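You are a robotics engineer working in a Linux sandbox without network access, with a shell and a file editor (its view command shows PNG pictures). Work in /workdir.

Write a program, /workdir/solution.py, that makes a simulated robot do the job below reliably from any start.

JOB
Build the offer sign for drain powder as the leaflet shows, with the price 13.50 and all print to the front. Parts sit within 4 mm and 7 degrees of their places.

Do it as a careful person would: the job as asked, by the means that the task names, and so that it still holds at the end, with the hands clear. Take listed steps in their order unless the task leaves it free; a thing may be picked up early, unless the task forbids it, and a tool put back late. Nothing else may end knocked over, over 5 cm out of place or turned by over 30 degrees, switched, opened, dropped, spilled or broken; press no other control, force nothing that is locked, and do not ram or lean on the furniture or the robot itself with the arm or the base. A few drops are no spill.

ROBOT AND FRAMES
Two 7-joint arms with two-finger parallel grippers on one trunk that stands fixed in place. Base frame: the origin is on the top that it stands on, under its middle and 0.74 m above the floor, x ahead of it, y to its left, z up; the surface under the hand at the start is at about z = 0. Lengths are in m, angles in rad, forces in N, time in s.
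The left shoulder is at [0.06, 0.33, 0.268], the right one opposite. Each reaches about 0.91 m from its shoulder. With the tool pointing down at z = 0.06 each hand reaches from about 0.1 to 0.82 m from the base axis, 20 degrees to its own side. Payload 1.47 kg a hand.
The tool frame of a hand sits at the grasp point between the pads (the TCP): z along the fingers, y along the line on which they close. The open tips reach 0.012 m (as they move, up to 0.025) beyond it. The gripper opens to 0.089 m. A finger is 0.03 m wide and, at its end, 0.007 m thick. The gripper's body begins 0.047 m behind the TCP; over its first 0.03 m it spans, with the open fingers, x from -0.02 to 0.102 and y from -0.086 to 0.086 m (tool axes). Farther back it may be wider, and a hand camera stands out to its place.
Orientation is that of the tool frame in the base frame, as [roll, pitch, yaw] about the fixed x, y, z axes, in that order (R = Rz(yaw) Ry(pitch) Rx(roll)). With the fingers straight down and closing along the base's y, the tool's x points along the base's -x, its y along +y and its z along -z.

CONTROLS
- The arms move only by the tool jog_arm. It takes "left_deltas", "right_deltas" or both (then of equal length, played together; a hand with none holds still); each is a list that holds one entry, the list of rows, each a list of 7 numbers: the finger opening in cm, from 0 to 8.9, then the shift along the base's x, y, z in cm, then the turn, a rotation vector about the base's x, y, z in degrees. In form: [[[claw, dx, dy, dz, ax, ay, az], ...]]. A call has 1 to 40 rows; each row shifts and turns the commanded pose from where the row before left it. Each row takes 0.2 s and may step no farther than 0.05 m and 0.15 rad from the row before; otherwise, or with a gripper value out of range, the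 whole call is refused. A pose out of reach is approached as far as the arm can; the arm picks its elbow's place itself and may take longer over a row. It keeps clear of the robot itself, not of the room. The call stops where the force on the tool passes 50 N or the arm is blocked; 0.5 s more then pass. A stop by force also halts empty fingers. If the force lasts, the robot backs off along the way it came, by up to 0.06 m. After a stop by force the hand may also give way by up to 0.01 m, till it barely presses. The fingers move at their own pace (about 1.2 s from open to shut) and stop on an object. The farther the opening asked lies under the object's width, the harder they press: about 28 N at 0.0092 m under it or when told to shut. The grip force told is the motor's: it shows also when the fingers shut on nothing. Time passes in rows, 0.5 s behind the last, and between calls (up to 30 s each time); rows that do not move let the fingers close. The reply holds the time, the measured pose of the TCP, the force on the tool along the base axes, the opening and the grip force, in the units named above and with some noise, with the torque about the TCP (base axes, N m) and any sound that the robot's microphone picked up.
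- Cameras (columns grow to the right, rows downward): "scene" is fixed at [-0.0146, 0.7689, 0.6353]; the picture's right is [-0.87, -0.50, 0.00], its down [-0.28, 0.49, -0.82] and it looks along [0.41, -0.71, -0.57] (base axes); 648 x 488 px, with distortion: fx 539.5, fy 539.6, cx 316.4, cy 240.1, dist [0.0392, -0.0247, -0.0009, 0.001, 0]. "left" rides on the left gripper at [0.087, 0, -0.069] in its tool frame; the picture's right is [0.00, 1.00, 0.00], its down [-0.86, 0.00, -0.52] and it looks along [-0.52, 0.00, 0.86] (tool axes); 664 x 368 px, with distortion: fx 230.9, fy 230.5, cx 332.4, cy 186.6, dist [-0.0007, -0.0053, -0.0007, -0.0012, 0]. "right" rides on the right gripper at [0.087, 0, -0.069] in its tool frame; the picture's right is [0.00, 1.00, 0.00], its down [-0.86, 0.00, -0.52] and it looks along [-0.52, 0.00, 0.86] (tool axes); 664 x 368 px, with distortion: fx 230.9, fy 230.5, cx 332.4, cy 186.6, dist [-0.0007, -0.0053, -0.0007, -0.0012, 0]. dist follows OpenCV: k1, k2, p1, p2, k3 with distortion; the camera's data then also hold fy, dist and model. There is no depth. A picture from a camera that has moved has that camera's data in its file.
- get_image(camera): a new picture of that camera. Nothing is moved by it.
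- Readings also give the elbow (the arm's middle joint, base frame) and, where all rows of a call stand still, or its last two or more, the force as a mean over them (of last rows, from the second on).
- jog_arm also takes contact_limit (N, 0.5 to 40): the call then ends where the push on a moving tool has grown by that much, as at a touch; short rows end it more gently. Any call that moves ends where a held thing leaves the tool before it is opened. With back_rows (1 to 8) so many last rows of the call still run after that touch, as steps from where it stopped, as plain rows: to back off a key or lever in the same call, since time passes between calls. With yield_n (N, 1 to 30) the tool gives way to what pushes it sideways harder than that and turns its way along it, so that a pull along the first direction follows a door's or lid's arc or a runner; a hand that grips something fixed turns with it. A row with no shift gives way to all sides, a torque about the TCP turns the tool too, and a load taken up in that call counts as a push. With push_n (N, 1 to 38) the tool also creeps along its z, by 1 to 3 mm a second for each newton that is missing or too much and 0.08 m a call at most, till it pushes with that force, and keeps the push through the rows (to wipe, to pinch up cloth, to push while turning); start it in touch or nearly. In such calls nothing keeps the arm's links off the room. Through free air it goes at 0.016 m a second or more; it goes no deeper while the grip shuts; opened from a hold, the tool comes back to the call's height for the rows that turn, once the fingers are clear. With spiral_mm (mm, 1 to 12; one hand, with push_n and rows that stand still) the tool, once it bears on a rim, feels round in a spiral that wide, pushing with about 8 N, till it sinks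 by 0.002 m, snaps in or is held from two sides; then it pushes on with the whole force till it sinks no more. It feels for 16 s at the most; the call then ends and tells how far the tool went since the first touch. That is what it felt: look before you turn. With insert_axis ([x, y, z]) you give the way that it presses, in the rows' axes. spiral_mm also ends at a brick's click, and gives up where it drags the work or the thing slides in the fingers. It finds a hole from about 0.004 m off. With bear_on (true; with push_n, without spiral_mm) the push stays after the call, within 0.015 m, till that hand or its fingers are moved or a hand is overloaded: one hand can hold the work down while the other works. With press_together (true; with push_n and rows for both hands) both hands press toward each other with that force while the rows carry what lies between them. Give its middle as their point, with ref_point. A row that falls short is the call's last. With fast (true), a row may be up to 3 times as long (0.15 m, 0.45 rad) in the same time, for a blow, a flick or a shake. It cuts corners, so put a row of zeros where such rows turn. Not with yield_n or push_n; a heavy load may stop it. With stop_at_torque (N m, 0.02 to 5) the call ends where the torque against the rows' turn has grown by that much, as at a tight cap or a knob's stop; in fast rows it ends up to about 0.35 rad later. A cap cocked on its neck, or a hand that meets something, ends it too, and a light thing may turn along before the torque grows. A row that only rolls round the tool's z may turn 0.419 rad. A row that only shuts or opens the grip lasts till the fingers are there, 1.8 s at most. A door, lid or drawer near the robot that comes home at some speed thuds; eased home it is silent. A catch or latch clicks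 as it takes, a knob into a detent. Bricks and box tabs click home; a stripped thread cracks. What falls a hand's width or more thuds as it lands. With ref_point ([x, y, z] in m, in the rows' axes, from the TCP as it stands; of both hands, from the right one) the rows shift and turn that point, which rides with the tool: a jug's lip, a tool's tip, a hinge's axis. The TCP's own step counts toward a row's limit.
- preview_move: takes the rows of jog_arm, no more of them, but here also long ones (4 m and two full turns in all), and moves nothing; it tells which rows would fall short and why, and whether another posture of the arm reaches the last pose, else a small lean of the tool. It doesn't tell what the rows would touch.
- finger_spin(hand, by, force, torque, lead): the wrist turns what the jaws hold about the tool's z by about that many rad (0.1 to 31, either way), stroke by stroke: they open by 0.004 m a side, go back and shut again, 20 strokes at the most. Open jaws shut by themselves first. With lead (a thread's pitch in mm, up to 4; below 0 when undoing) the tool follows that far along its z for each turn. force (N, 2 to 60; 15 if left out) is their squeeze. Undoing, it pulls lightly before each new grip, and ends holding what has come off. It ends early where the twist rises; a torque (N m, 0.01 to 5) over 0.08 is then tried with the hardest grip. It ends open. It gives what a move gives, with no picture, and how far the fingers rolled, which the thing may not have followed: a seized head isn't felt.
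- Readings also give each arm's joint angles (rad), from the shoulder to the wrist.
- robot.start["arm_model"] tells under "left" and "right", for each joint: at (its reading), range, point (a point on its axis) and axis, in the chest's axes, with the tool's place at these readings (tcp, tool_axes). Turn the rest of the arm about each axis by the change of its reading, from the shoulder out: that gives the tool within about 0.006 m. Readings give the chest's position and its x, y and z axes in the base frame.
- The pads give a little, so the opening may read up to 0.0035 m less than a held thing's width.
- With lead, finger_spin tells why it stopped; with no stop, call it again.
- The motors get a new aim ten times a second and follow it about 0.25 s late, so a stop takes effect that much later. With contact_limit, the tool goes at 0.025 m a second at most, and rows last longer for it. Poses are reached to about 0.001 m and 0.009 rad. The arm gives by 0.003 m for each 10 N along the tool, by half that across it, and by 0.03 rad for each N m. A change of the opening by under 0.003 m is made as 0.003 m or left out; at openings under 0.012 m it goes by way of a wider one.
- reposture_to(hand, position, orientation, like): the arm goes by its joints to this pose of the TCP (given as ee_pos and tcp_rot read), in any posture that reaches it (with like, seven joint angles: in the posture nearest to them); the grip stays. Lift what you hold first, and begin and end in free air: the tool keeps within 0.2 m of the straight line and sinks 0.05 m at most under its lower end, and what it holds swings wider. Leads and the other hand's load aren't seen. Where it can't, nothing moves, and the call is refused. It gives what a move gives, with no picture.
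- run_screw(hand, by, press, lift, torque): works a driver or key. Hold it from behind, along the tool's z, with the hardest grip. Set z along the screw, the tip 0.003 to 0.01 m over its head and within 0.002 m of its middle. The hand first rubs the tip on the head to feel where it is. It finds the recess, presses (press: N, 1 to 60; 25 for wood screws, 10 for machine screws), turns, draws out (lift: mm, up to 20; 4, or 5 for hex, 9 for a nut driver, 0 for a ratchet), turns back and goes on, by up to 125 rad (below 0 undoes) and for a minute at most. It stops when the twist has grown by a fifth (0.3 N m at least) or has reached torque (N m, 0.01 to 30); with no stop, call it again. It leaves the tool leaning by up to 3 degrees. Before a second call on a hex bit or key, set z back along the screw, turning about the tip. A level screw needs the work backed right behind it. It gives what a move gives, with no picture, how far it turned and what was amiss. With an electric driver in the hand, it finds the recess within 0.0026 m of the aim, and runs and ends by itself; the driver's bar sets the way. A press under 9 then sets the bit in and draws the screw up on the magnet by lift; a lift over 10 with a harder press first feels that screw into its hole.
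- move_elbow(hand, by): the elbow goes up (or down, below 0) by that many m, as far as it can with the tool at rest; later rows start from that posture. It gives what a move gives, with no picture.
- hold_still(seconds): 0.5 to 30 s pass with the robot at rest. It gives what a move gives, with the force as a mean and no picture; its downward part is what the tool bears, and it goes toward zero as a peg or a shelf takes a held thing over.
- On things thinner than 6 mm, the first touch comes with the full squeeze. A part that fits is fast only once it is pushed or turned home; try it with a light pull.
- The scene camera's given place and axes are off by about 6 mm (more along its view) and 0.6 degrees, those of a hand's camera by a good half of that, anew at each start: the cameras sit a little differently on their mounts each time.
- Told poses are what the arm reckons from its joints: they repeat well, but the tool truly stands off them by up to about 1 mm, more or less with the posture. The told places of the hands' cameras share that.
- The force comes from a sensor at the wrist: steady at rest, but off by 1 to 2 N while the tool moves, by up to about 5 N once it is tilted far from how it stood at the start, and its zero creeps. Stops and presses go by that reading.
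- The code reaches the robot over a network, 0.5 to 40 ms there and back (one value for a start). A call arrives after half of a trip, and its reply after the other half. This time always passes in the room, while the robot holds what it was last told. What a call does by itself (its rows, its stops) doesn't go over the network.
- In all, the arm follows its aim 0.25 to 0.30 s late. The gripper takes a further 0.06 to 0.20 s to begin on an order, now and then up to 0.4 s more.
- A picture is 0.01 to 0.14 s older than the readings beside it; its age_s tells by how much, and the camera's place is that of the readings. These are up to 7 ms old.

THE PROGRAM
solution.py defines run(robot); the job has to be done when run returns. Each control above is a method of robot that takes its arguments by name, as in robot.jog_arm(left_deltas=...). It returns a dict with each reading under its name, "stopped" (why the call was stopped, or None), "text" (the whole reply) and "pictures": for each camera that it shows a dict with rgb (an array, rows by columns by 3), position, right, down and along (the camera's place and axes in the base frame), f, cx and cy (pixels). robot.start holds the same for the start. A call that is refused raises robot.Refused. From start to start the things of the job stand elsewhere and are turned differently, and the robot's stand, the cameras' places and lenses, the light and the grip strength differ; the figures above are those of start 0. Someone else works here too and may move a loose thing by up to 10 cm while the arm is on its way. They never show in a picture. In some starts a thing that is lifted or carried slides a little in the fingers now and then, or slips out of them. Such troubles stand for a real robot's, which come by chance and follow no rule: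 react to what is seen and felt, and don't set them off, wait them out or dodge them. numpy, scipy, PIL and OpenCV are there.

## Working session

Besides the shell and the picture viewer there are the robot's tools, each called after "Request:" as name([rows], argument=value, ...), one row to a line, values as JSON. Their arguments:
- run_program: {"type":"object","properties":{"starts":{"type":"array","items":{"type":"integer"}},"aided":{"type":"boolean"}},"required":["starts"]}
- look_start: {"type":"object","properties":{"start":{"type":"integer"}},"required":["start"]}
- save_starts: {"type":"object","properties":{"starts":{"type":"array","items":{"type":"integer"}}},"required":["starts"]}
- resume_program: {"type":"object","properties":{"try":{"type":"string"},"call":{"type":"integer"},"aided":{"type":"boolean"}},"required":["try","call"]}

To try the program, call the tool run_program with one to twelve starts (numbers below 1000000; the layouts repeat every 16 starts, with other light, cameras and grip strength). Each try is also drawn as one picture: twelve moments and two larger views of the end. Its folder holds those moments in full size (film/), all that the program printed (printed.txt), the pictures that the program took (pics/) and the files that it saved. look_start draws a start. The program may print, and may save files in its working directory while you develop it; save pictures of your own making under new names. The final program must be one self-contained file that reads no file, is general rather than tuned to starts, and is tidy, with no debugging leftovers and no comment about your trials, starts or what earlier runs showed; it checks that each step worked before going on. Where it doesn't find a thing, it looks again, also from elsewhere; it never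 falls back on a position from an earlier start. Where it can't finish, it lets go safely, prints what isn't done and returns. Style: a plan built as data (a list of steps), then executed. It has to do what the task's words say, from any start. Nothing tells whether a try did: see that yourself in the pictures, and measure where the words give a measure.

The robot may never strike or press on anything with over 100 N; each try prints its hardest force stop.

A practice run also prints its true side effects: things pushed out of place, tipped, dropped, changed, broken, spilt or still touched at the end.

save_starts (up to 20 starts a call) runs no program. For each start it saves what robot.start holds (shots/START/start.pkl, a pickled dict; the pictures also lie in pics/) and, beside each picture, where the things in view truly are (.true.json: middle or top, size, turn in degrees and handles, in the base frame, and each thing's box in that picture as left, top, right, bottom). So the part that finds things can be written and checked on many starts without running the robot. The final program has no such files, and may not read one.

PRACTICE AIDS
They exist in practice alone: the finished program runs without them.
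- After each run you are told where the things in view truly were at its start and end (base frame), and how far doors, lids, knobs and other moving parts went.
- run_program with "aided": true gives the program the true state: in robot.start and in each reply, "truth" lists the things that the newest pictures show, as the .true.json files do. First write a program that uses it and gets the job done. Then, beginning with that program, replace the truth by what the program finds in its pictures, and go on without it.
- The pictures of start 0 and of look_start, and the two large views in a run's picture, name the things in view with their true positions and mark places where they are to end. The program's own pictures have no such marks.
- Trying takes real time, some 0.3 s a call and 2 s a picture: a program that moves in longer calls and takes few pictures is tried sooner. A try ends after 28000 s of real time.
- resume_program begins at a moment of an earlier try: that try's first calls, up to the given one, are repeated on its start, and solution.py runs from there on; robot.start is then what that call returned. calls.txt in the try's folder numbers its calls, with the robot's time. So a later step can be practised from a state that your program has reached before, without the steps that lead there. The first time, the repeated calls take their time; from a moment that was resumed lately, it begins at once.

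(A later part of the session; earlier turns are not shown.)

Request:
run_program(starts=[0,5,13], aided=true)

```text
start 0: the program crashed; ended at 10 s after 7 calls; force stops 0; side effects: none; picture: runs/011_start0/film.png
truly, at the start (base frame, m): sign post middle [0.37, 0.211, 0.066], turned -57.0 degrees; sign head middle [0.133, -0.136, 0.02], turned -63.0 degrees; figure one tile middle [0.403, 0.403, 0.038], turned -68.0 degrees; figure three tile middle [0.382, 0.453, 0.038], turned -68.0 degrees; figure five tile middle [0.307, 0.451, 0.038], turned -68.0 degrees; figure zero tile middle [0.369, 0.301, 0.038], turned -68.0 degrees; offer card middle [0.465, -0.199, 0.067], turned -80.0 degrees; drain powder card middle [0.381, -0.123, 0.036], turned -80.0 degrees; leaflet middle [0.627, 0.025, 0.133], turned -86.0 degrees; figure seven tile middle [0.424, 0.353, 0.038], turned -68.0 degrees; figure two tile middle [0.349, 0.351, 0.038], turned -68.0 degrees; figure eight tile middle [0.328, 0.401, 0.038], turned -68.0 degrees; sign base middle [0.32, 0.05, 0.021], turned -90.0 degrees; figure holder middle [0.371, 0.389, 0.009], turned -68.0 degrees; card holder middle [0.425, -0.176, 0.011], turned -80.0 degrees; post holder middle [0.37, 0.211, 0.015], turned -57.0 degrees
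truly, at the end (base frame, m): sign post middle [0.37, 0.211, 0.066], turned -57.0 degrees; sign head middle [0.133, -0.136, 0.02], turned -63.0 degrees; figure one tile middle [0.403, 0.403, 0.038], turned -68.0 degrees; figure three tile middle [0.382, 0.453, 0.038], turned -68.0 degrees; figure five tile middle [0.307, 0.451, 0.038], turned -68.0 degrees; figure zero tile middle [0.369, 0.301, 0.038], turned -68.0 degrees; offer card middle [0.465, -0.199, 0.067], turned -80.0 degrees; drain powder card middle [0.381, -0.123, 0.036], turned -80.0 degrees; floor cleaner card middle [0.401, -0.241, 0.036], turned -80.0 degrees; figure eight tile middle [0.328, 0.401, 0.038], turned -68.0 degrees; card holder middle [0.425, -0.176, 0.011], turned -80.0 degrees; figure two tile middle [0.349, 0.351, 0.038], turned -68.0 degrees; figure holder middle [0.371, 0.389, 0.009], turned -68.0 degrees; figure seven tile middle [0.424, 0.353, 0.038], turned -68.0 degrees
Traceback (most recent call last):
  File "solution.py", line 1167, in run
    action(job, *arguments)
    ~~~~~~^^^^^^^^^^^^^^^^^
  File "solution.py", line 1006, in survey
    own = list(self.looks(self.overviews([arm], OVERVIEWS)))
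  File "solution.py", line 981, in looks
    yield self.look(arm)
          ~~~~~~~~~^^^^^
  File "solution.py", line 1201, in look
    pickle.dump({'pic': s.lens, 'state': {k: v for k, v in self.rig.state.items() if k != 'pictures'}, 'side': arm.side,
    ~~~~~~~~~~~^^^^^^^^^^^^^^^^^^^^^^^^^^^^^^^^^^^^^^^^^^^^^^^^^^^^^^^^^^^^^^^^^^^^^^^^^^^^^^^^^^^^^^^^^^^^^^^^^^^^^^^^^
_pickle.PicklingError: Can't pickle <class '<run_path>.Box'>: import of module '<run_path>' failed

start 5: the program crashed; ended at 11 s after 7 calls; force stops 0; side effects: none; picture: runs/011_start5/film.png
truly, at the start (base frame, m): sign post middle [0.205, -0.056, 0.066], turned -94.0 degrees; sign head middle [0.216, -0.392, 0.02], turned -142.0 degrees; figure one tile middle [0.449, 0.063, 0.038], turned -107.0 degrees; figure three tile middle [0.465, 0.115, 0.038], turned -107.0 degrees; figure five tile middle [0.406, 0.161, 0.038], turned -107.0 degrees; figure zero tile middle [0.358, 0.007, 0.038], turned -107.0 degrees; offer card middle [0.434, -0.486, 0.067], turned -103.0 degrees; drain powder card middle [0.387, -0.383, 0.036], turned -103.0 degrees; figure seven tile middle [0.433, 0.012, 0.038], turned -107.0 degrees; figure two tile middle [0.374, 0.058, 0.038], turned -107.0 degrees; figure eight tile middle [0.39, 0.11, 0.038], turned -107.0 degrees; figure holder middle [0.415, 0.074, 0.009], turned -107.0 degrees; leaflet middle [0.631, -0.161, 0.133], turned -87.0 degrees; floor cleaner card middle [0.359, -0.499, 0.036], turned -103.0 degrees; card holder middle [0.407, -0.449, 0.011], turned -103.0 degrees; sign base middle [0.32, -0.15, 0.021], turned -90.0 degrees
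truly, at the end (base frame, m): sign post middle [0.205, -0.056, 0.066], turned -94.0 degrees; sign head middle [0.216, -0.392, 0.02], turned -142.0 degrees; figure one tile middle [0.449, 0.063, 0.038], turned -107.0 degrees; figure three tile middle [0.465, 0.115, 0.038], turned -107.0 degrees; figure five tile middle [0.406, 0.161, 0.038], turned -107.0 degrees; figure zero tile middle [0.358, 0.007, 0.038], turned -107.0 degrees; offer card middle [0.434, -0.486, 0.067], turned -103.0 degrees; drain powder card middle [0.387, -0.383, 0.036], turned -103.0 degrees; sign base middle [0.32, -0.15, 0.021], turned -90.0 degrees; floor cleaner card middle [0.359, -0.499, 0.036], turned -103.0 degrees; card holder middle [0.407, -0.449, 0.011], turned -103.0 degrees
Traceback (most recent call last):
  File "solution.py", line 1167, in run
    action(job, *arguments)
    ~~~~~~^^^^^^^^^^^^^^^^^
  File "solution.py", line 1006, in survey
    own = list(self.looks(self.overviews([arm], OVERVIEWS)))
  File "solution.py", line 981, in looks
    yield self.look(arm)
          ~~~~~~~~~^^^^^
  File "solution.py", line 1201, in look
    pickle.dump({'pic': s.lens, 'state': {k: v for k, v in self.rig.state.items() if k != 'pictures'}, 'side': arm.side,
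    ~~~~~~~~~~~^^^^^^^^^^^^^^^^^^^^^^^^^^^^^^^^^^^^^^^^^^^^^^^^^^^^^^^^^^^^^^^^^^^^^^^^^^^^^^^^^^^^^^^^^^^^^^^^^^^^^^^^^
_pickle.PicklingError: Can't pickle <class '<run_path>.Box'>: import of module '<run_path>' failed

start 13: the program crashed; ended at 11 s after 7 calls; force stops 0; side effects: none; picture: runs/011_start13/film.png
truly, at the start (base frame, m): sign post middle [0.209, -0.063, 0.066], turned -88.0 degrees; sign head middle [0.109, -0.514, 0.02], turned -10.0 degrees; figure one tile middle [0.413, 0.077, 0.038], turned -75.0 degrees; figure three tile middle [0.398, 0.129, 0.038], turned -75.0 degrees; figure five tile middle [0.324, 0.137, 0.038], turned -75.0 degrees; figure zero tile middle [0.366, -0.019, 0.038], turned -75.0 degrees; offer card middle [0.446, -0.518, 0.067], turned -95.0 degrees; drain powder card middle [0.385, -0.422, 0.036], turned -95.0 degrees; figure two tile middle [0.352, 0.033, 0.038], turned -75.0 degrees; figure seven tile middle [0.427, 0.025, 0.038], turned -75.0 degrees; figure eight tile middle [0.338, 0.085, 0.038], turned -75.0 degrees; figure holder middle [0.379, 0.068, 0.009], turned -75.0 degrees; leaflet middle [0.59, -0.305, 0.133], turned -91.0 degrees; sign base middle [0.32, -0.2, 0.021], turned -90.0 degrees; post holder middle [0.209, -0.063, 0.015], turned -88.0 degrees; card holder middle [0.414, -0.485, 0.011], turned -95.0 degrees
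truly, at the end (base frame, m): sign post middle [0.209, -0.063, 0.066], turned -88.0 degrees; sign head middle [0.109, -0.514, 0.02], turned -10.0 degrees; figure one tile middle [0.413, 0.077, 0.038], turned -75.0 degrees; figure three tile middle [0.398, 0.129, 0.038], turned -75.0 degrees; figure five tile middle [0.324, 0.137, 0.038], turned -75.0 degrees; figure zero tile middle [0.366, -0.019, 0.038], turned -75.0 degrees; offer card middle [0.446, -0.518, 0.067], turned -95.0 degrees; drain powder card middle [0.385, -0.422, 0.036], turned -95.0 degrees; sign base middle [0.32, -0.2, 0.021], turned -90.0 degrees; leaflet middle [0.59, -0.305, 0.133], turned -91.0 degrees
Traceback (most recent call last):
  File "solution.py", line 1167, in run
    action(job, *arguments)
    ~~~~~~^^^^^^^^^^^^^^^^^
  File "solution.py", line 1006, in survey
    own = list(self.looks(self.overviews([arm], OVERVIEWS)))
  File "solution.py", line 981, in looks
    yield self.look(arm)
          ~~~~~~~~~^^^^^
  File "solution.py", line 1201, in look
    pickle.dump({'pic': s.lens, 'state': {k: v for k, v in self.rig.state.items() if k != 'pictures'}, 'side': arm.side,
    ~~~~~~~~~~~^^^^^^^^^^^^^^^^^^^^^^^^^^^^^^^^^^^^^^^^^^^^^^^^^^^^^^^^^^^^^^^^^^^^^^^^^^^^^^^^^^^^^^^^^^^^^^^^^^^^^^^^^
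_pickle.PicklingError: Can't pickle <class '<run_path>.Box'>: import of module '<run_path>' failed
```

```bash
cd /workdir && ls && ls dev && cat dev/build.sh && cat dev/debug.py && wc -l dev/p*.py
```

```text
a.png
b.png
data
dev
m0.png
m1.png
pics
runs
shots
solution.py
start0
tab.py
build.sh
debug.py
heads.txt
k1.py
k2.py
k3.py
kin0.py
lib0.py
m_base.npy
m_lbase.npy
mont.py
off.py
p1_model.py
p2_arm.py
p3_vision.py
p4_job.py
t1.py
t2.py
t3.py
t4.py
v1.py
v2.py
v3.py
v4.py
v5.py
vis0.py
#!/bin/bash
cd /workdir
cat dev/p1_model.py dev/p2_arm.py dev/p3_vision.py dev/p4_job.py > solution.py
if [ "$1" = dbg ]; then cat dev/debug.py >> solution.py; fi
python3 -c "import ast;ast.parse(open('solution.py').read())" && wc -l solution.py


# ======== DEBUG
import pickle, time
np.set_printoptions(precision=1, suppress=True, linewidth=200)
TN = {'base': 'sign base', 'head': 'sign head', 'post': 'sign post', **{f'figure {d}': f'figure {w} tile' for d, w in zip('0123578', 'zero one two three five seven eight'.split())}}
_call = Rig.call
def call(self, control, **a):
    self.n = getattr(self, 'n', 0) + 1
    r = _call(self, control, **a)
    if r.get('stopped'):
        print(f'   [{self.n}] {control} STOP {r["stopped"]}', [np.array(r.get(f'{s}_wrist_force', [0])) for s in self.arms])
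    txt = r.get('text', '')
    for line in txt.split('\n'):
        if 'sound' in line.lower(): print(f'   [{self.n}]', line)
    return r
Rig.call = call
def versus(job, body):
    t = {t['name']: t for t in job.rig.state.get('truth', [])}.get(TN.get(body.name, body.name))
    if not t or not body.located: return ''
    c = apply(body.pose, (0, 0, t['size'][2] / 2))
    return f"{body.name} err {(c - t['centre']) * 1000} yaw {(np.degrees(heading(body.pose)) - t['yaw'] + 90) % 180 - 90:.1f} tilt {t['tilt']}"
_look = Job.look
def look(self, arm):
    global JOB
    JOB = self
    s = _look(self, arm)
    ref = lambda p: None if p is None else p.name if isinstance(p, Body) else p.side
    pickle.dump({'pic': s.lens, 'state': {k: v for k, v in self.rig.state.items() if k != 'pictures'}, 'side': arm.side,
                 'kit': [(b.name, b.boxes, b.slots, ref(b.parent), b.place) for b in self.kit.values()], 'wobbly': [b.name for b in self.scene.wobbly],
                 'mounts': {a.side: (a.mount, a.calibrated) for a in self.arms}}, open(f's{self.rig.n:03d}.pkl', 'wb'))
    h = self.held_by(arm)
    if h: print(f'   [{self.rig.n}] held', versus(self, h), 'w', arm.width)
    return s
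Job.look = look
_follow = Scene.follow
def follow(self, shot, root):
    p = root.pose; ok = _follow(self, shot, root)
    print(f'   [{JOB.rig.n}] follow', ok, root.name, 'by', (root.pose - p)[:3, 3] * 1000, *[f'{outline_match([shot], b, self.bodies)[0]:.2f} {versus(JOB, b)} |' for b in [root] + [w for w in self.wobbly if w.root is root]])
    return ok
Scene.follow = follow
_search = Scene.search
def search(self, shots, body):
    r = _search(self, shots, body); print(f'   [{JOB.rig.n}] search {body.name} {r:.2f}', versus(JOB, body)); return r
Scene.search = search
_choose = Job.choose_hold
def choose(self, part, seat):
    arm, hold = _choose(self, part, seat); print(f'   [{self.rig.n}] hold', part.name, arm.side, 'shift', hold[0, 3], 'tool z', hold[:3, 2], 'x', hold[:3, 0]); return arm, hold
Job.choose_hold = choose
_insert = Job.insert
def insert(self, arm, part, host, fitting, *a):
    _insert(self, arm, part, host, fitting, *a)
    print(f'   [{self.rig.n}] in', ((inverse(host.pose) @ part.pose)[:3, 3] - fitting.seat) * 1000, 'F', arm.reading('wrist_force'), 't', self.rig.state['t'])
Job.insert = insert
  224 dev/p1_model.py
  229 dev/p2_arm.py
  448 dev/p3_vision.py
  271 dev/p4_job.py
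 1172 total
```

```bash
cd /workdir && cat dev/p1_model.py dev/p2_arm.py
```

```text
"""Builds the offer sign for drain powder, priced 13.50, in the order of the leaflet.

Things are found with the hand cameras by fitting box models to colours and edges. A thing's
frame has its origin under its middle, x to the right as its print is read, y to its back and
z up. Poses are 4 x 4 matrices, lengths are in m and angles in rad unless a name says degrees.
"""
import heapq
import itertools
from typing import NamedTuple

import cv2
import numpy as np
from scipy.optimize import linear_sum_assignment
from scipy.spatial.transform import Rotation


class Trouble(Exception):
    """A step did not work out."""


# ---------------------------------------------------------------- geometry

def frame(position=(0, 0, 0), turn=(0, 0, 0)):
    pose = np.eye(4)
    pose[:3, :3] = cv2.Rodrigues(np.array(turn, float))[0]
    pose[:3, 3] = position
    return pose


def apply(pose, points):
    return np.asarray(points) @ pose[:3, :3].T + pose[:3, 3]


def inverse(pose):
    return np.linalg.inv(pose)


def raised(pose, height):
    return frame((0, 0, height)) @ pose


def at_height(pose, height):
    return raised(pose, height - pose[2, 3])


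def heading(pose):
    return np.arctan2(pose[1, 0], pose[0, 0])


def levelled(pose):
    """The pose set upright on the table."""
    return frame((*pose[:2, 3], 0), (0, 0, heading(pose)))


def turn_between(start, goal):
    """The rotation vector, in base axes, that takes one pose's axes to the other's."""
    return Rotation.from_matrix(goal[:3, :3] @ start[:3, :3].T).as_rotvec()


def twist(pose):
    """A pose as six numbers: its shift and its rotation vector."""
    return np.r_[pose[:3, 3], turn_between(np.eye(4), pose)]


DOWN = np.diag([-1.0, 1.0, -1.0, 1.0])
HALF_TURN = frame(turn=(0, 0, np.pi))


def hand_down(x, y, z, yaw):
    """Fingers down, with the hand's camera looking along the heading yaw."""
    return frame((x, y, z), (0, 0, yaw)) @ DOWN


class Box(NamedTuple):
    x: float
    y: float
    width: float
    depth: float
    bottom: float
    top: float
    colour: str = "dark"

    def block(self, pose):
        """The box in the room, as the pose of its middle and its half sizes."""
        middle = frame((self.x, self.y, (self.bottom + self.top) / 2))
        return pose @ middle, np.array([self.width, self.depth, self.top - self.bottom]) / 2


def beam(start, end, half_width):
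    """A square block from one point to another."""
    start, end = np.asarray(start, float), np.asarray(end, float)
    along = end - start
    turn = Rotation.align_vectors([along], [[0, 0, 1]])[0].as_rotvec()
    half = np.array([half_width, half_width, np.linalg.norm(along) / 2])
    return frame((start + end) / 2, turn), half


def edge_points(blocks, spacing=0.008):
    """Points along all edges of blocks."""
    points = []
    for pose, half in blocks:
        for axis in range(3):
            along = np.linspace(-1, 1, int(2 * half[axis] / spacing) + 2)
            sides = np.repeat([(-1.0, -1.0), (-1, 1), (1, -1), (1, 1)], len(along), axis=0)
            points.append(apply(pose, np.insert(sides, axis, np.tile(along, 4), axis=1) * half))
    return np.vstack(points)


def in_blocks(points, blocks):
    """Points in the axes of every block, and the blocks' half sizes, by axis, block and point."""
    poses, halves = (np.array(each, np.float32) for each in zip(*blocks))
    turns = poses[:, :3, :3].transpose(2, 0, 1)
    local = turns @ np.float32(points).T - (turns * poses[:, :3, 3]).sum(axis=2, keepdims=True)
    return local, halves.T[..., None]


def distances(points, blocks):
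    """How far each point is from the nearest block; below 0 inside one."""
    local, halves = in_blocks(points, blocks)
    outside = np.abs(local) - halves
    return (np.linalg.norm(np.maximum(outside, 0), axis=0) + np.minimum(outside.max(axis=0), 0)).min(axis=0)


def gap_between(blocks, others, spacing=0.008):
    return min(distances(edge_points(blocks, spacing), others).min(),
               distances(edge_points(others, spacing), blocks).min())


def hidden(eye, points, blocks):
    """Which points have a block between them and the eye."""
    local, halves = in_blocks(np.vstack([eye, points]), blocks)
    start, ray = local[..., :1], local[..., 1:] - local[..., :1]
    ray[ray == 0] = 1e-9
    low, high = (1e-4 - halves - start) / ray, (halves - 1e-4 - start) / ray
    enter, leave = np.minimum(low, high).max(axis=0), np.maximum(low, high).min(axis=0)
    return ((enter < leave) & (leave > 0) & (enter < 1)).any(axis=0)


# ---------------------------------------------------------------- the kit

class Body:
    """A rigid thing of boxes, with slots in their tops. It may ride on a parent."""

    def __init__(self, name, boxes, slots=(), parent=None, place=None):
        self.name, self.boxes, self.slots = name, boxes, slots
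        self.parent, self.place = parent, place
        self.edges = self._edges()

    def _edges(self):
        """Rows of: start, end and the normals of the two faces that meet there."""
        rows = []
        axes = np.eye(3)
        for box in [*self.boxes, *self.slots]:
            pose, half = box.block(np.eye(4))
            for along, (a, b) in enumerate([(1, 2), (0, 2), (0, 1)]):
                for side_a, side_b in itertools.product((-1, 1), repeat=2):
                    normals = [side_a * axes[a], side_b * axes[b]]
                    middle = pose[:3, 3] + (normals[0] + normals[1]) * half
                    if box in self.slots:
                        if along == 2 or side_b < 0:
                            continue
                        normals = [axes[2], axes[2]]
                    reach = axes[along] * half
                    rows.append([middle - reach, middle + reach, *normals])
        return np.array(rows)

    @property
    def located(self):
        return self.place is not None and (not isinstance(self.parent, Body) or self.parent.located)

    @property
    def pose(self):
        return self.place if self.parent is None else self.parent.pose @ self.place

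    @property
    def root(self):
        return self.parent.root if isinstance(self.parent, Body) else self

    @property
    def size(self):
        return np.array([self.boxes[0].width, self.boxes[0].depth, self.boxes[0].top])

    def put(self, pose, parent=None):
        self.parent = parent
        self.place = pose if parent is None else inverse(parent.pose) @ pose

    def rides_on(self, other):
        return self is other or (isinstance(self.parent, Body) and self.parent.rides_on(other))

    def blocks(self, pose=None):
        pose = self.pose if pose is None else pose
        return [box.block(pose) for box in self.boxes]


def slab(width, depth, height, colour="dark"):
    return [Box(0, 0, width, depth, 0, height, colour)]


TILE_SLOTS = (-0.0627, -0.024, 0.024, 0.0627)
TILE_ROW, CARD_ROW = -0.0093, 0.0098
RACK = [(x * 0.054, -0.035) for x in (-1.5, -0.5, 0.5, 1.5)] + [(x * 0.054, 0.035) for x in (-1, 0, 1)]


def make_kit():
    """All bodies by name, with the parts in their holders and nothing located yet."""
    base = Body("base",
                [Box(0, 0, 0.1587, 0.1088, 0.005, 0.0125), Box(0, 0.012, 0.032, 0.024, 0.0145, 0.042, "red"),
                 Box(0, -0.04, 0.11, 0.012, 0.0145, 0.0245, "red")],
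                [Box(0, 0.012, 0.0206, 0.0127, 0.014, 0.042), Box(0, -0.04, 0.1005, 0.0036, 0.014, 0.0245)])
    head = Body("head", slab(0.172, 0.034, 0.04, "red"),
                [Box(0, CARD_ROW, 0.1604, 0.0036, 0.024, 0.04)]
                + [Box(x, TILE_ROW, 0.0345, 0.0055, 0.026, 0.04) for x in TILE_SLOTS])
    cards = Body("card holder", slab(0.245, 0.1, 0.022))
    figures = Body("figure holder", slab(0.215, 0.1, 0.018))
    stand = Body("post holder", slab(0.06, 0.06, 0.03))
    parts = [Body("post", slab(0.02, 0.012, 0.12, "metal"), (), stand, frame((0, 0, 0.006))),
             Body("offer card", slab(0.16, 0.003, 0.125, "yellow"), (), cards, frame((0.03, 0.035, 0.004)))]
    parts += [Body(f"product card {k}", slab(0.1, 0.003, 0.052, "printed"), (), cards, frame((x, -0.035, 0.01)))
              for k, x in enumerate((-0.06, 0.06))]
    parts += [Body(f"tile {k}", slab(0.034, 0.005, 0.066, "white"), (), figures, frame((x, y, 0.005)))
              for k, (x, y) in enumerate(RACK)]
    return {body.name: body for body in [base, head, cards, figures, stand, *parts]}


# ---------------------------------------------------------------- the arms

OPEN = 0.089
TRUNK = [Box(-0.018, 0, 0.186, 0.06, 0.075, 0.115).block(np.eye(4)),
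         Box(0, 0, 0.086, 0.086, 0, 0.075).block(np.eye(4)),
         beam((0.005, 0, 0.11), (-0.14, 0, 0.63), 0.018)]
TRUNK_POINTS = edge_points(TRUNK, 0.03)
SWIVELS = np.array([0, 0.4, -0.4, 0.8, -0.8])


def finger_reach(opening):
    """How far the tips lie beyond the TCP."""
    return 0.025 - 0.013 * (opening / OPEN) ** 2.5


def hand_blocks(pose, opening):
    """Gripper body, camera and fingers."""
    boxes = [Box(-0.01, 0, 0.1, 0.11, -0.16, -0.075), Box(0.072, 0, 0.064, 0.04, -0.11, -0.047)]
    tip, side = finger_reach(opening), opening / 2
    for offset, thickness, start, end in [(0.0055, 0.011, tip - 0.06, tip), (0.0175, 0.025, -0.08, tip - 0.041),
                                          (0.025, 0.034, -0.08, tip - 0.062)]:
        boxes += [Box(0, sign * (side + offset), 0.032, thickness, start, end) for sign in (-1, 1)]
    return [box.block(pose) for box in boxes]


class Arm:
    """One arm: its readings, its kinematics and its moves."""

    def __init__(self, rig, side):
        self.rig, self.side = rig, side
        model = rig.state["arm_model"][side]
        chest = np.array(rig.state["chest position"])
        self.rest, self.limits = np.array(model["at"]), np.array(model["range"])
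        self.points, self.axes = np.array(model["point"]) + chest, np.array(model["axis"])
        self.axes /= np.linalg.norm(self.axes, axis=1, keepdims=True)
        tool_turn = Rotation.from_matrix(np.transpose(model["tool_axes"])).as_rotvec()
        self.tool = frame(np.array(model["tcp"]) + chest, tool_turn)
        self.sign = np.sign(self.points[0, 1])
        self.aim = self.pose
        self.claw = OPEN
        self.mount, self.calibrated = np.eye(4), False

    @property
    def other(self):
        return next(arm for arm in self.rig.arms.values() if arm is not self)

    def reading(self, name):
        return np.array(self.rig.state[f"{self.side}_{name}"])

    @property
    def pose(self):
        return frame(self.reading("ee_pos"), Rotation.from_euler("xyz", self.reading("tcp_rot")).as_rotvec())

    @property
    def joints(self):
        return self.reading("joint angles")

    @property
    def width(self):
        return float(self.reading("gripper_width"))

    def chain(self, postures):
        """Tool poses, joint points and joint axes for rows of joint angles."""
        count = len(postures)
        turns = Rotation.from_rotvec((self.axes * (postures - self.rest)[..., None]).reshape(-1, 3))
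        turns = turns.as_matrix().reshape(count, 7, 3, 3)
        carry = np.tile(np.eye(4), (count, 1, 1))
        points, axes = np.zeros((2, count, 7, 3))
        for joint in range(7):
            points[:, joint] = carry[:, :3, :3] @ self.points[joint] + carry[:, :3, 3]
            axes[:, joint] = carry[:, :3, :3] @ self.axes[joint]
            carry[:, :3, :3] = carry[:, :3, :3] @ turns[:, joint]
            carry[:, :3, 3] = points[:, joint] - carry[:, :3, :3] @ self.points[joint]
        return carry @ self.tool, points, axes

    def solve(self, goal, seeds):
        """Postures for a pose, each keeping its seed's third joint, and which of them reach it."""
        postures = np.array(seeds, float)
        for _ in range(40):
            tools, points, axes = self.chain(postures)
            turn = Rotation.from_matrix(goal[:3, :3] @ tools[:, :3, :3].transpose(0, 2, 1)).as_rotvec()
            error = np.hstack([goal[:3, 3] - tools[:, :3, 3], 0.3 * turn])
            slope = np.concatenate([np.cross(axes, tools[:, None, :3, 3] - points), 0.3 * axes], axis=2)
            slope[:, 2] = 0
            damped = slope.transpose(0, 2, 1) @ slope + 2e-4 * np.eye(6)
            step = (slope @ np.linalg.solve(damped, error[..., None]))[..., 0]
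            postures += step / np.maximum(1, np.abs(step).max(axis=1, keepdims=True) / 0.5)
            postures[:, :6] = np.clip(postures[:, :6], *self.limits[:6].T)
        postures[:, 6] = (postures[:, 6] + np.pi) % (2 * np.pi) - np.pi
        return postures, np.linalg.norm(error, axis=1) < 0.001

    def column(self):
        shoulder = self.points[0]
        return beam(shoulder * [1, 1, 0], shoulder + [0, 0, 0.06], 0.052)

    def link_blocks(self, posture=None):
        """Upper arm, forearm and wrist."""
        points = self.chain(np.array([self.joints if posture is None else posture]))[1][0]
        return [beam(points[a], points[b], 0.045) for a, b in [(1, 3), (3, 4), (4, 6)]]

    def blocks(self):
        """The whole arm as it stands."""
        return [self.column(), *self.link_blocks(), *hand_blocks(self.pose, self.width)]

    def strain(self, posture, hand, obstacles):
        """How awkward a posture is: swivelled, near joint limits, or near the robot or things."""
        margin = np.minimum(posture - self.limits[:, 0], self.limits[:, 1] - posture)
        if margin.min() < 0.05:
            return np.inf
        upper, fore, wrist = self.link_blocks(posture)
        own = min(distances(hand, [self.column(), upper, *TRUNK]).min(),
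                  distances(edge_points([wrist], 0.04), [self.column(), *TRUNK]).min(),
                  distances(TRUNK_POINTS, [upper, fore]).min())
        room = distances(obstacles, [upper, fore, wrist]).min()
        if own < 0 or room < 0.02:
            return np.inf
        return (0.5 * abs(posture[2]) + 6 * np.maximum(0.3 - margin, 0).sum()
                + 40 * max(0.04 - own, 0) + 20 * max(0.08 - room, 0))

    def postures_for(self, goals, obstacles=()):
        """The least strained postures for a row of poses near each other, and their worst strain."""
        toward = goals[0][:2, 3] - self.points[0, :2]
        seeds = np.tile([np.arctan2(toward[1], toward[0]), -0.3, 0, 2.2, 0, 1.2, 0], (len(SWIVELS), 1))
        seeds[:, 2] = SWIVELS
        obstacles = edge_points([self.other.column(), *obstacles], 0.03)
        strains, path = np.zeros(len(seeds)), []
        for goal in goals:
            postures, reached = self.solve(goal, seeds)
            if path:
                reached &= np.abs(postures - seeds).max(axis=1) < 1.5
            strains[~reached] = np.inf
            hand = edge_points(hand_blocks(goal, 0.04), 0.03)
            for k in np.flatnonzero(np.isfinite(strains)):
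                strains[k] = max(strains[k], self.strain(postures[k], hand, obstacles))
            path.append(postures)
            seeds = postures
        best = strains.argmin()
        return [postures[best] for postures in path], strains[best]

    def rows_to(self, goal, step=0.03, turn_step=0.12):
        shift, turn = goal[:3, 3] - self.aim[:3, 3], turn_between(self.aim, goal)
        if np.linalg.norm(turn) < 0.001:
            turn = np.zeros(3)
        count = int(max(np.linalg.norm(shift) / step, np.linalg.norm(turn) / turn_step)) + 1
        return [[self.claw * 100, *(shift * 100 / count), *(np.degrees(turn) / count)]] * count

    def jog(self, rows, **options):
        """Runs rows and keeps track of the commanded pose. Returns why it stopped, if it did."""
        stopped = None
        for first in range(0, len(rows), 40):
            batch = [[float(value) for value in row] for row in rows[first:first + 40]]
            stopped = self.rig.call("jog_arm", **{f"{self.side}_deltas": [batch]}, **options)["stopped"]
            for row in np.array(batch):
                self.aim[:3, :3] = frame(turn=np.radians(row[4:]))[:3, :3] @ self.aim[:3, :3]
                self.aim[:3, 3] += row[1:4] / 100
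            if stopped:
                break
        if stopped or not self.is_at(self.aim, 0.002, 0.015):
            self.aim = self.pose
        return stopped

    def is_at(self, goal, distance, angle):
        return (np.linalg.norm(goal[:3, 3] - self.pose[:3, 3]) < distance
                and np.linalg.norm(turn_between(self.pose, goal)) < angle)

    def can_move(self, goal):
        reply = self.rig.robot.preview_move(**{f"{self.side}_deltas": [self.rows_to(goal)[:40]]})
        return "short" not in reply["text"]

    def move(self, goal, **options):
        """A straight move that has to arrive."""
        for _ in range(2):
            stopped = self.jog(self.rows_to(goal) + [[self.claw * 100] + [0] * 6], **options)
            if stopped:
                raise Trouble(f"the {self.side} hand was stopped: {stopped}")
            if self.is_at(goal, 0.002, 0.015):
                return
        raise Trouble(f"the {self.side} hand fell short")

    def set_claw(self, opening):
        self.claw = opening
        self.jog([[opening * 100] + [0] * 6])

    def swing(self, goal, posture):
        """A move by the joints through free air."""
        try:
            reply = self.rig.call("reposture_to", hand=self.side, position=goal[:3, 3].tolist(),
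                                  orientation=Rotation.from_matrix(goal[:3, :3]).as_euler("xyz").tolist(),
                                  like=posture.tolist())
        except self.rig.robot.Refused as refusal:
            raise Trouble(f"the {self.side} arm finds no way: {refusal}") from None
        arrived = not reply["stopped"] and self.is_at(goal, 0.003, 0.02)
        self.aim = goal.copy() if arrived else self.pose
        if not arrived:
            raise Trouble(f"the {self.side} arm did not arrive: {reply['stopped']}")
        self.jog([[self.claw * 100] + [0] * 6])

    def rise(self, height):
        """Goes straight up; where the arm can't, it does the rest by its joints."""
        goal = raised(self.aim, height - self.aim[2, 3])
        if height - self.aim[2, 3] > 0.003:
            stopped = self.jog(self.rows_to(goal))
            if stopped:
                raise Trouble(f"the {self.side} hand was stopped: {stopped}")
            if self.pose[2, 3] < height - 0.03:
                self.swing(goal, self.joints)

    def travel(self, goal, height):
        """Goes up to a height, across, and down to a pose in free air."""
        goals = [goal] if goal[2, 3] > height - 0.003 else [goal, at_height(goal, height)]
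        postures, strain = self.postures_for(goals)
        if not np.isfinite(strain):
            raise Trouble(f"the {self.side} arm does not reach there")
        self.rise(height)
        for pose, posture in zip(goals[::-1], postures[::-1]):
            self.swing(pose, posture)


class Rig:
    """The robot with its newest readings."""

    def __init__(self, robot):
        self.robot, self.state = robot, dict(robot.start)
        self.arms = {side: Arm(self, side) for side in ("right", "left")}

    def call(self, control, **arguments):
        reply = getattr(self.robot, control)(**arguments)
        self.state.update(reply)
        return reply
```

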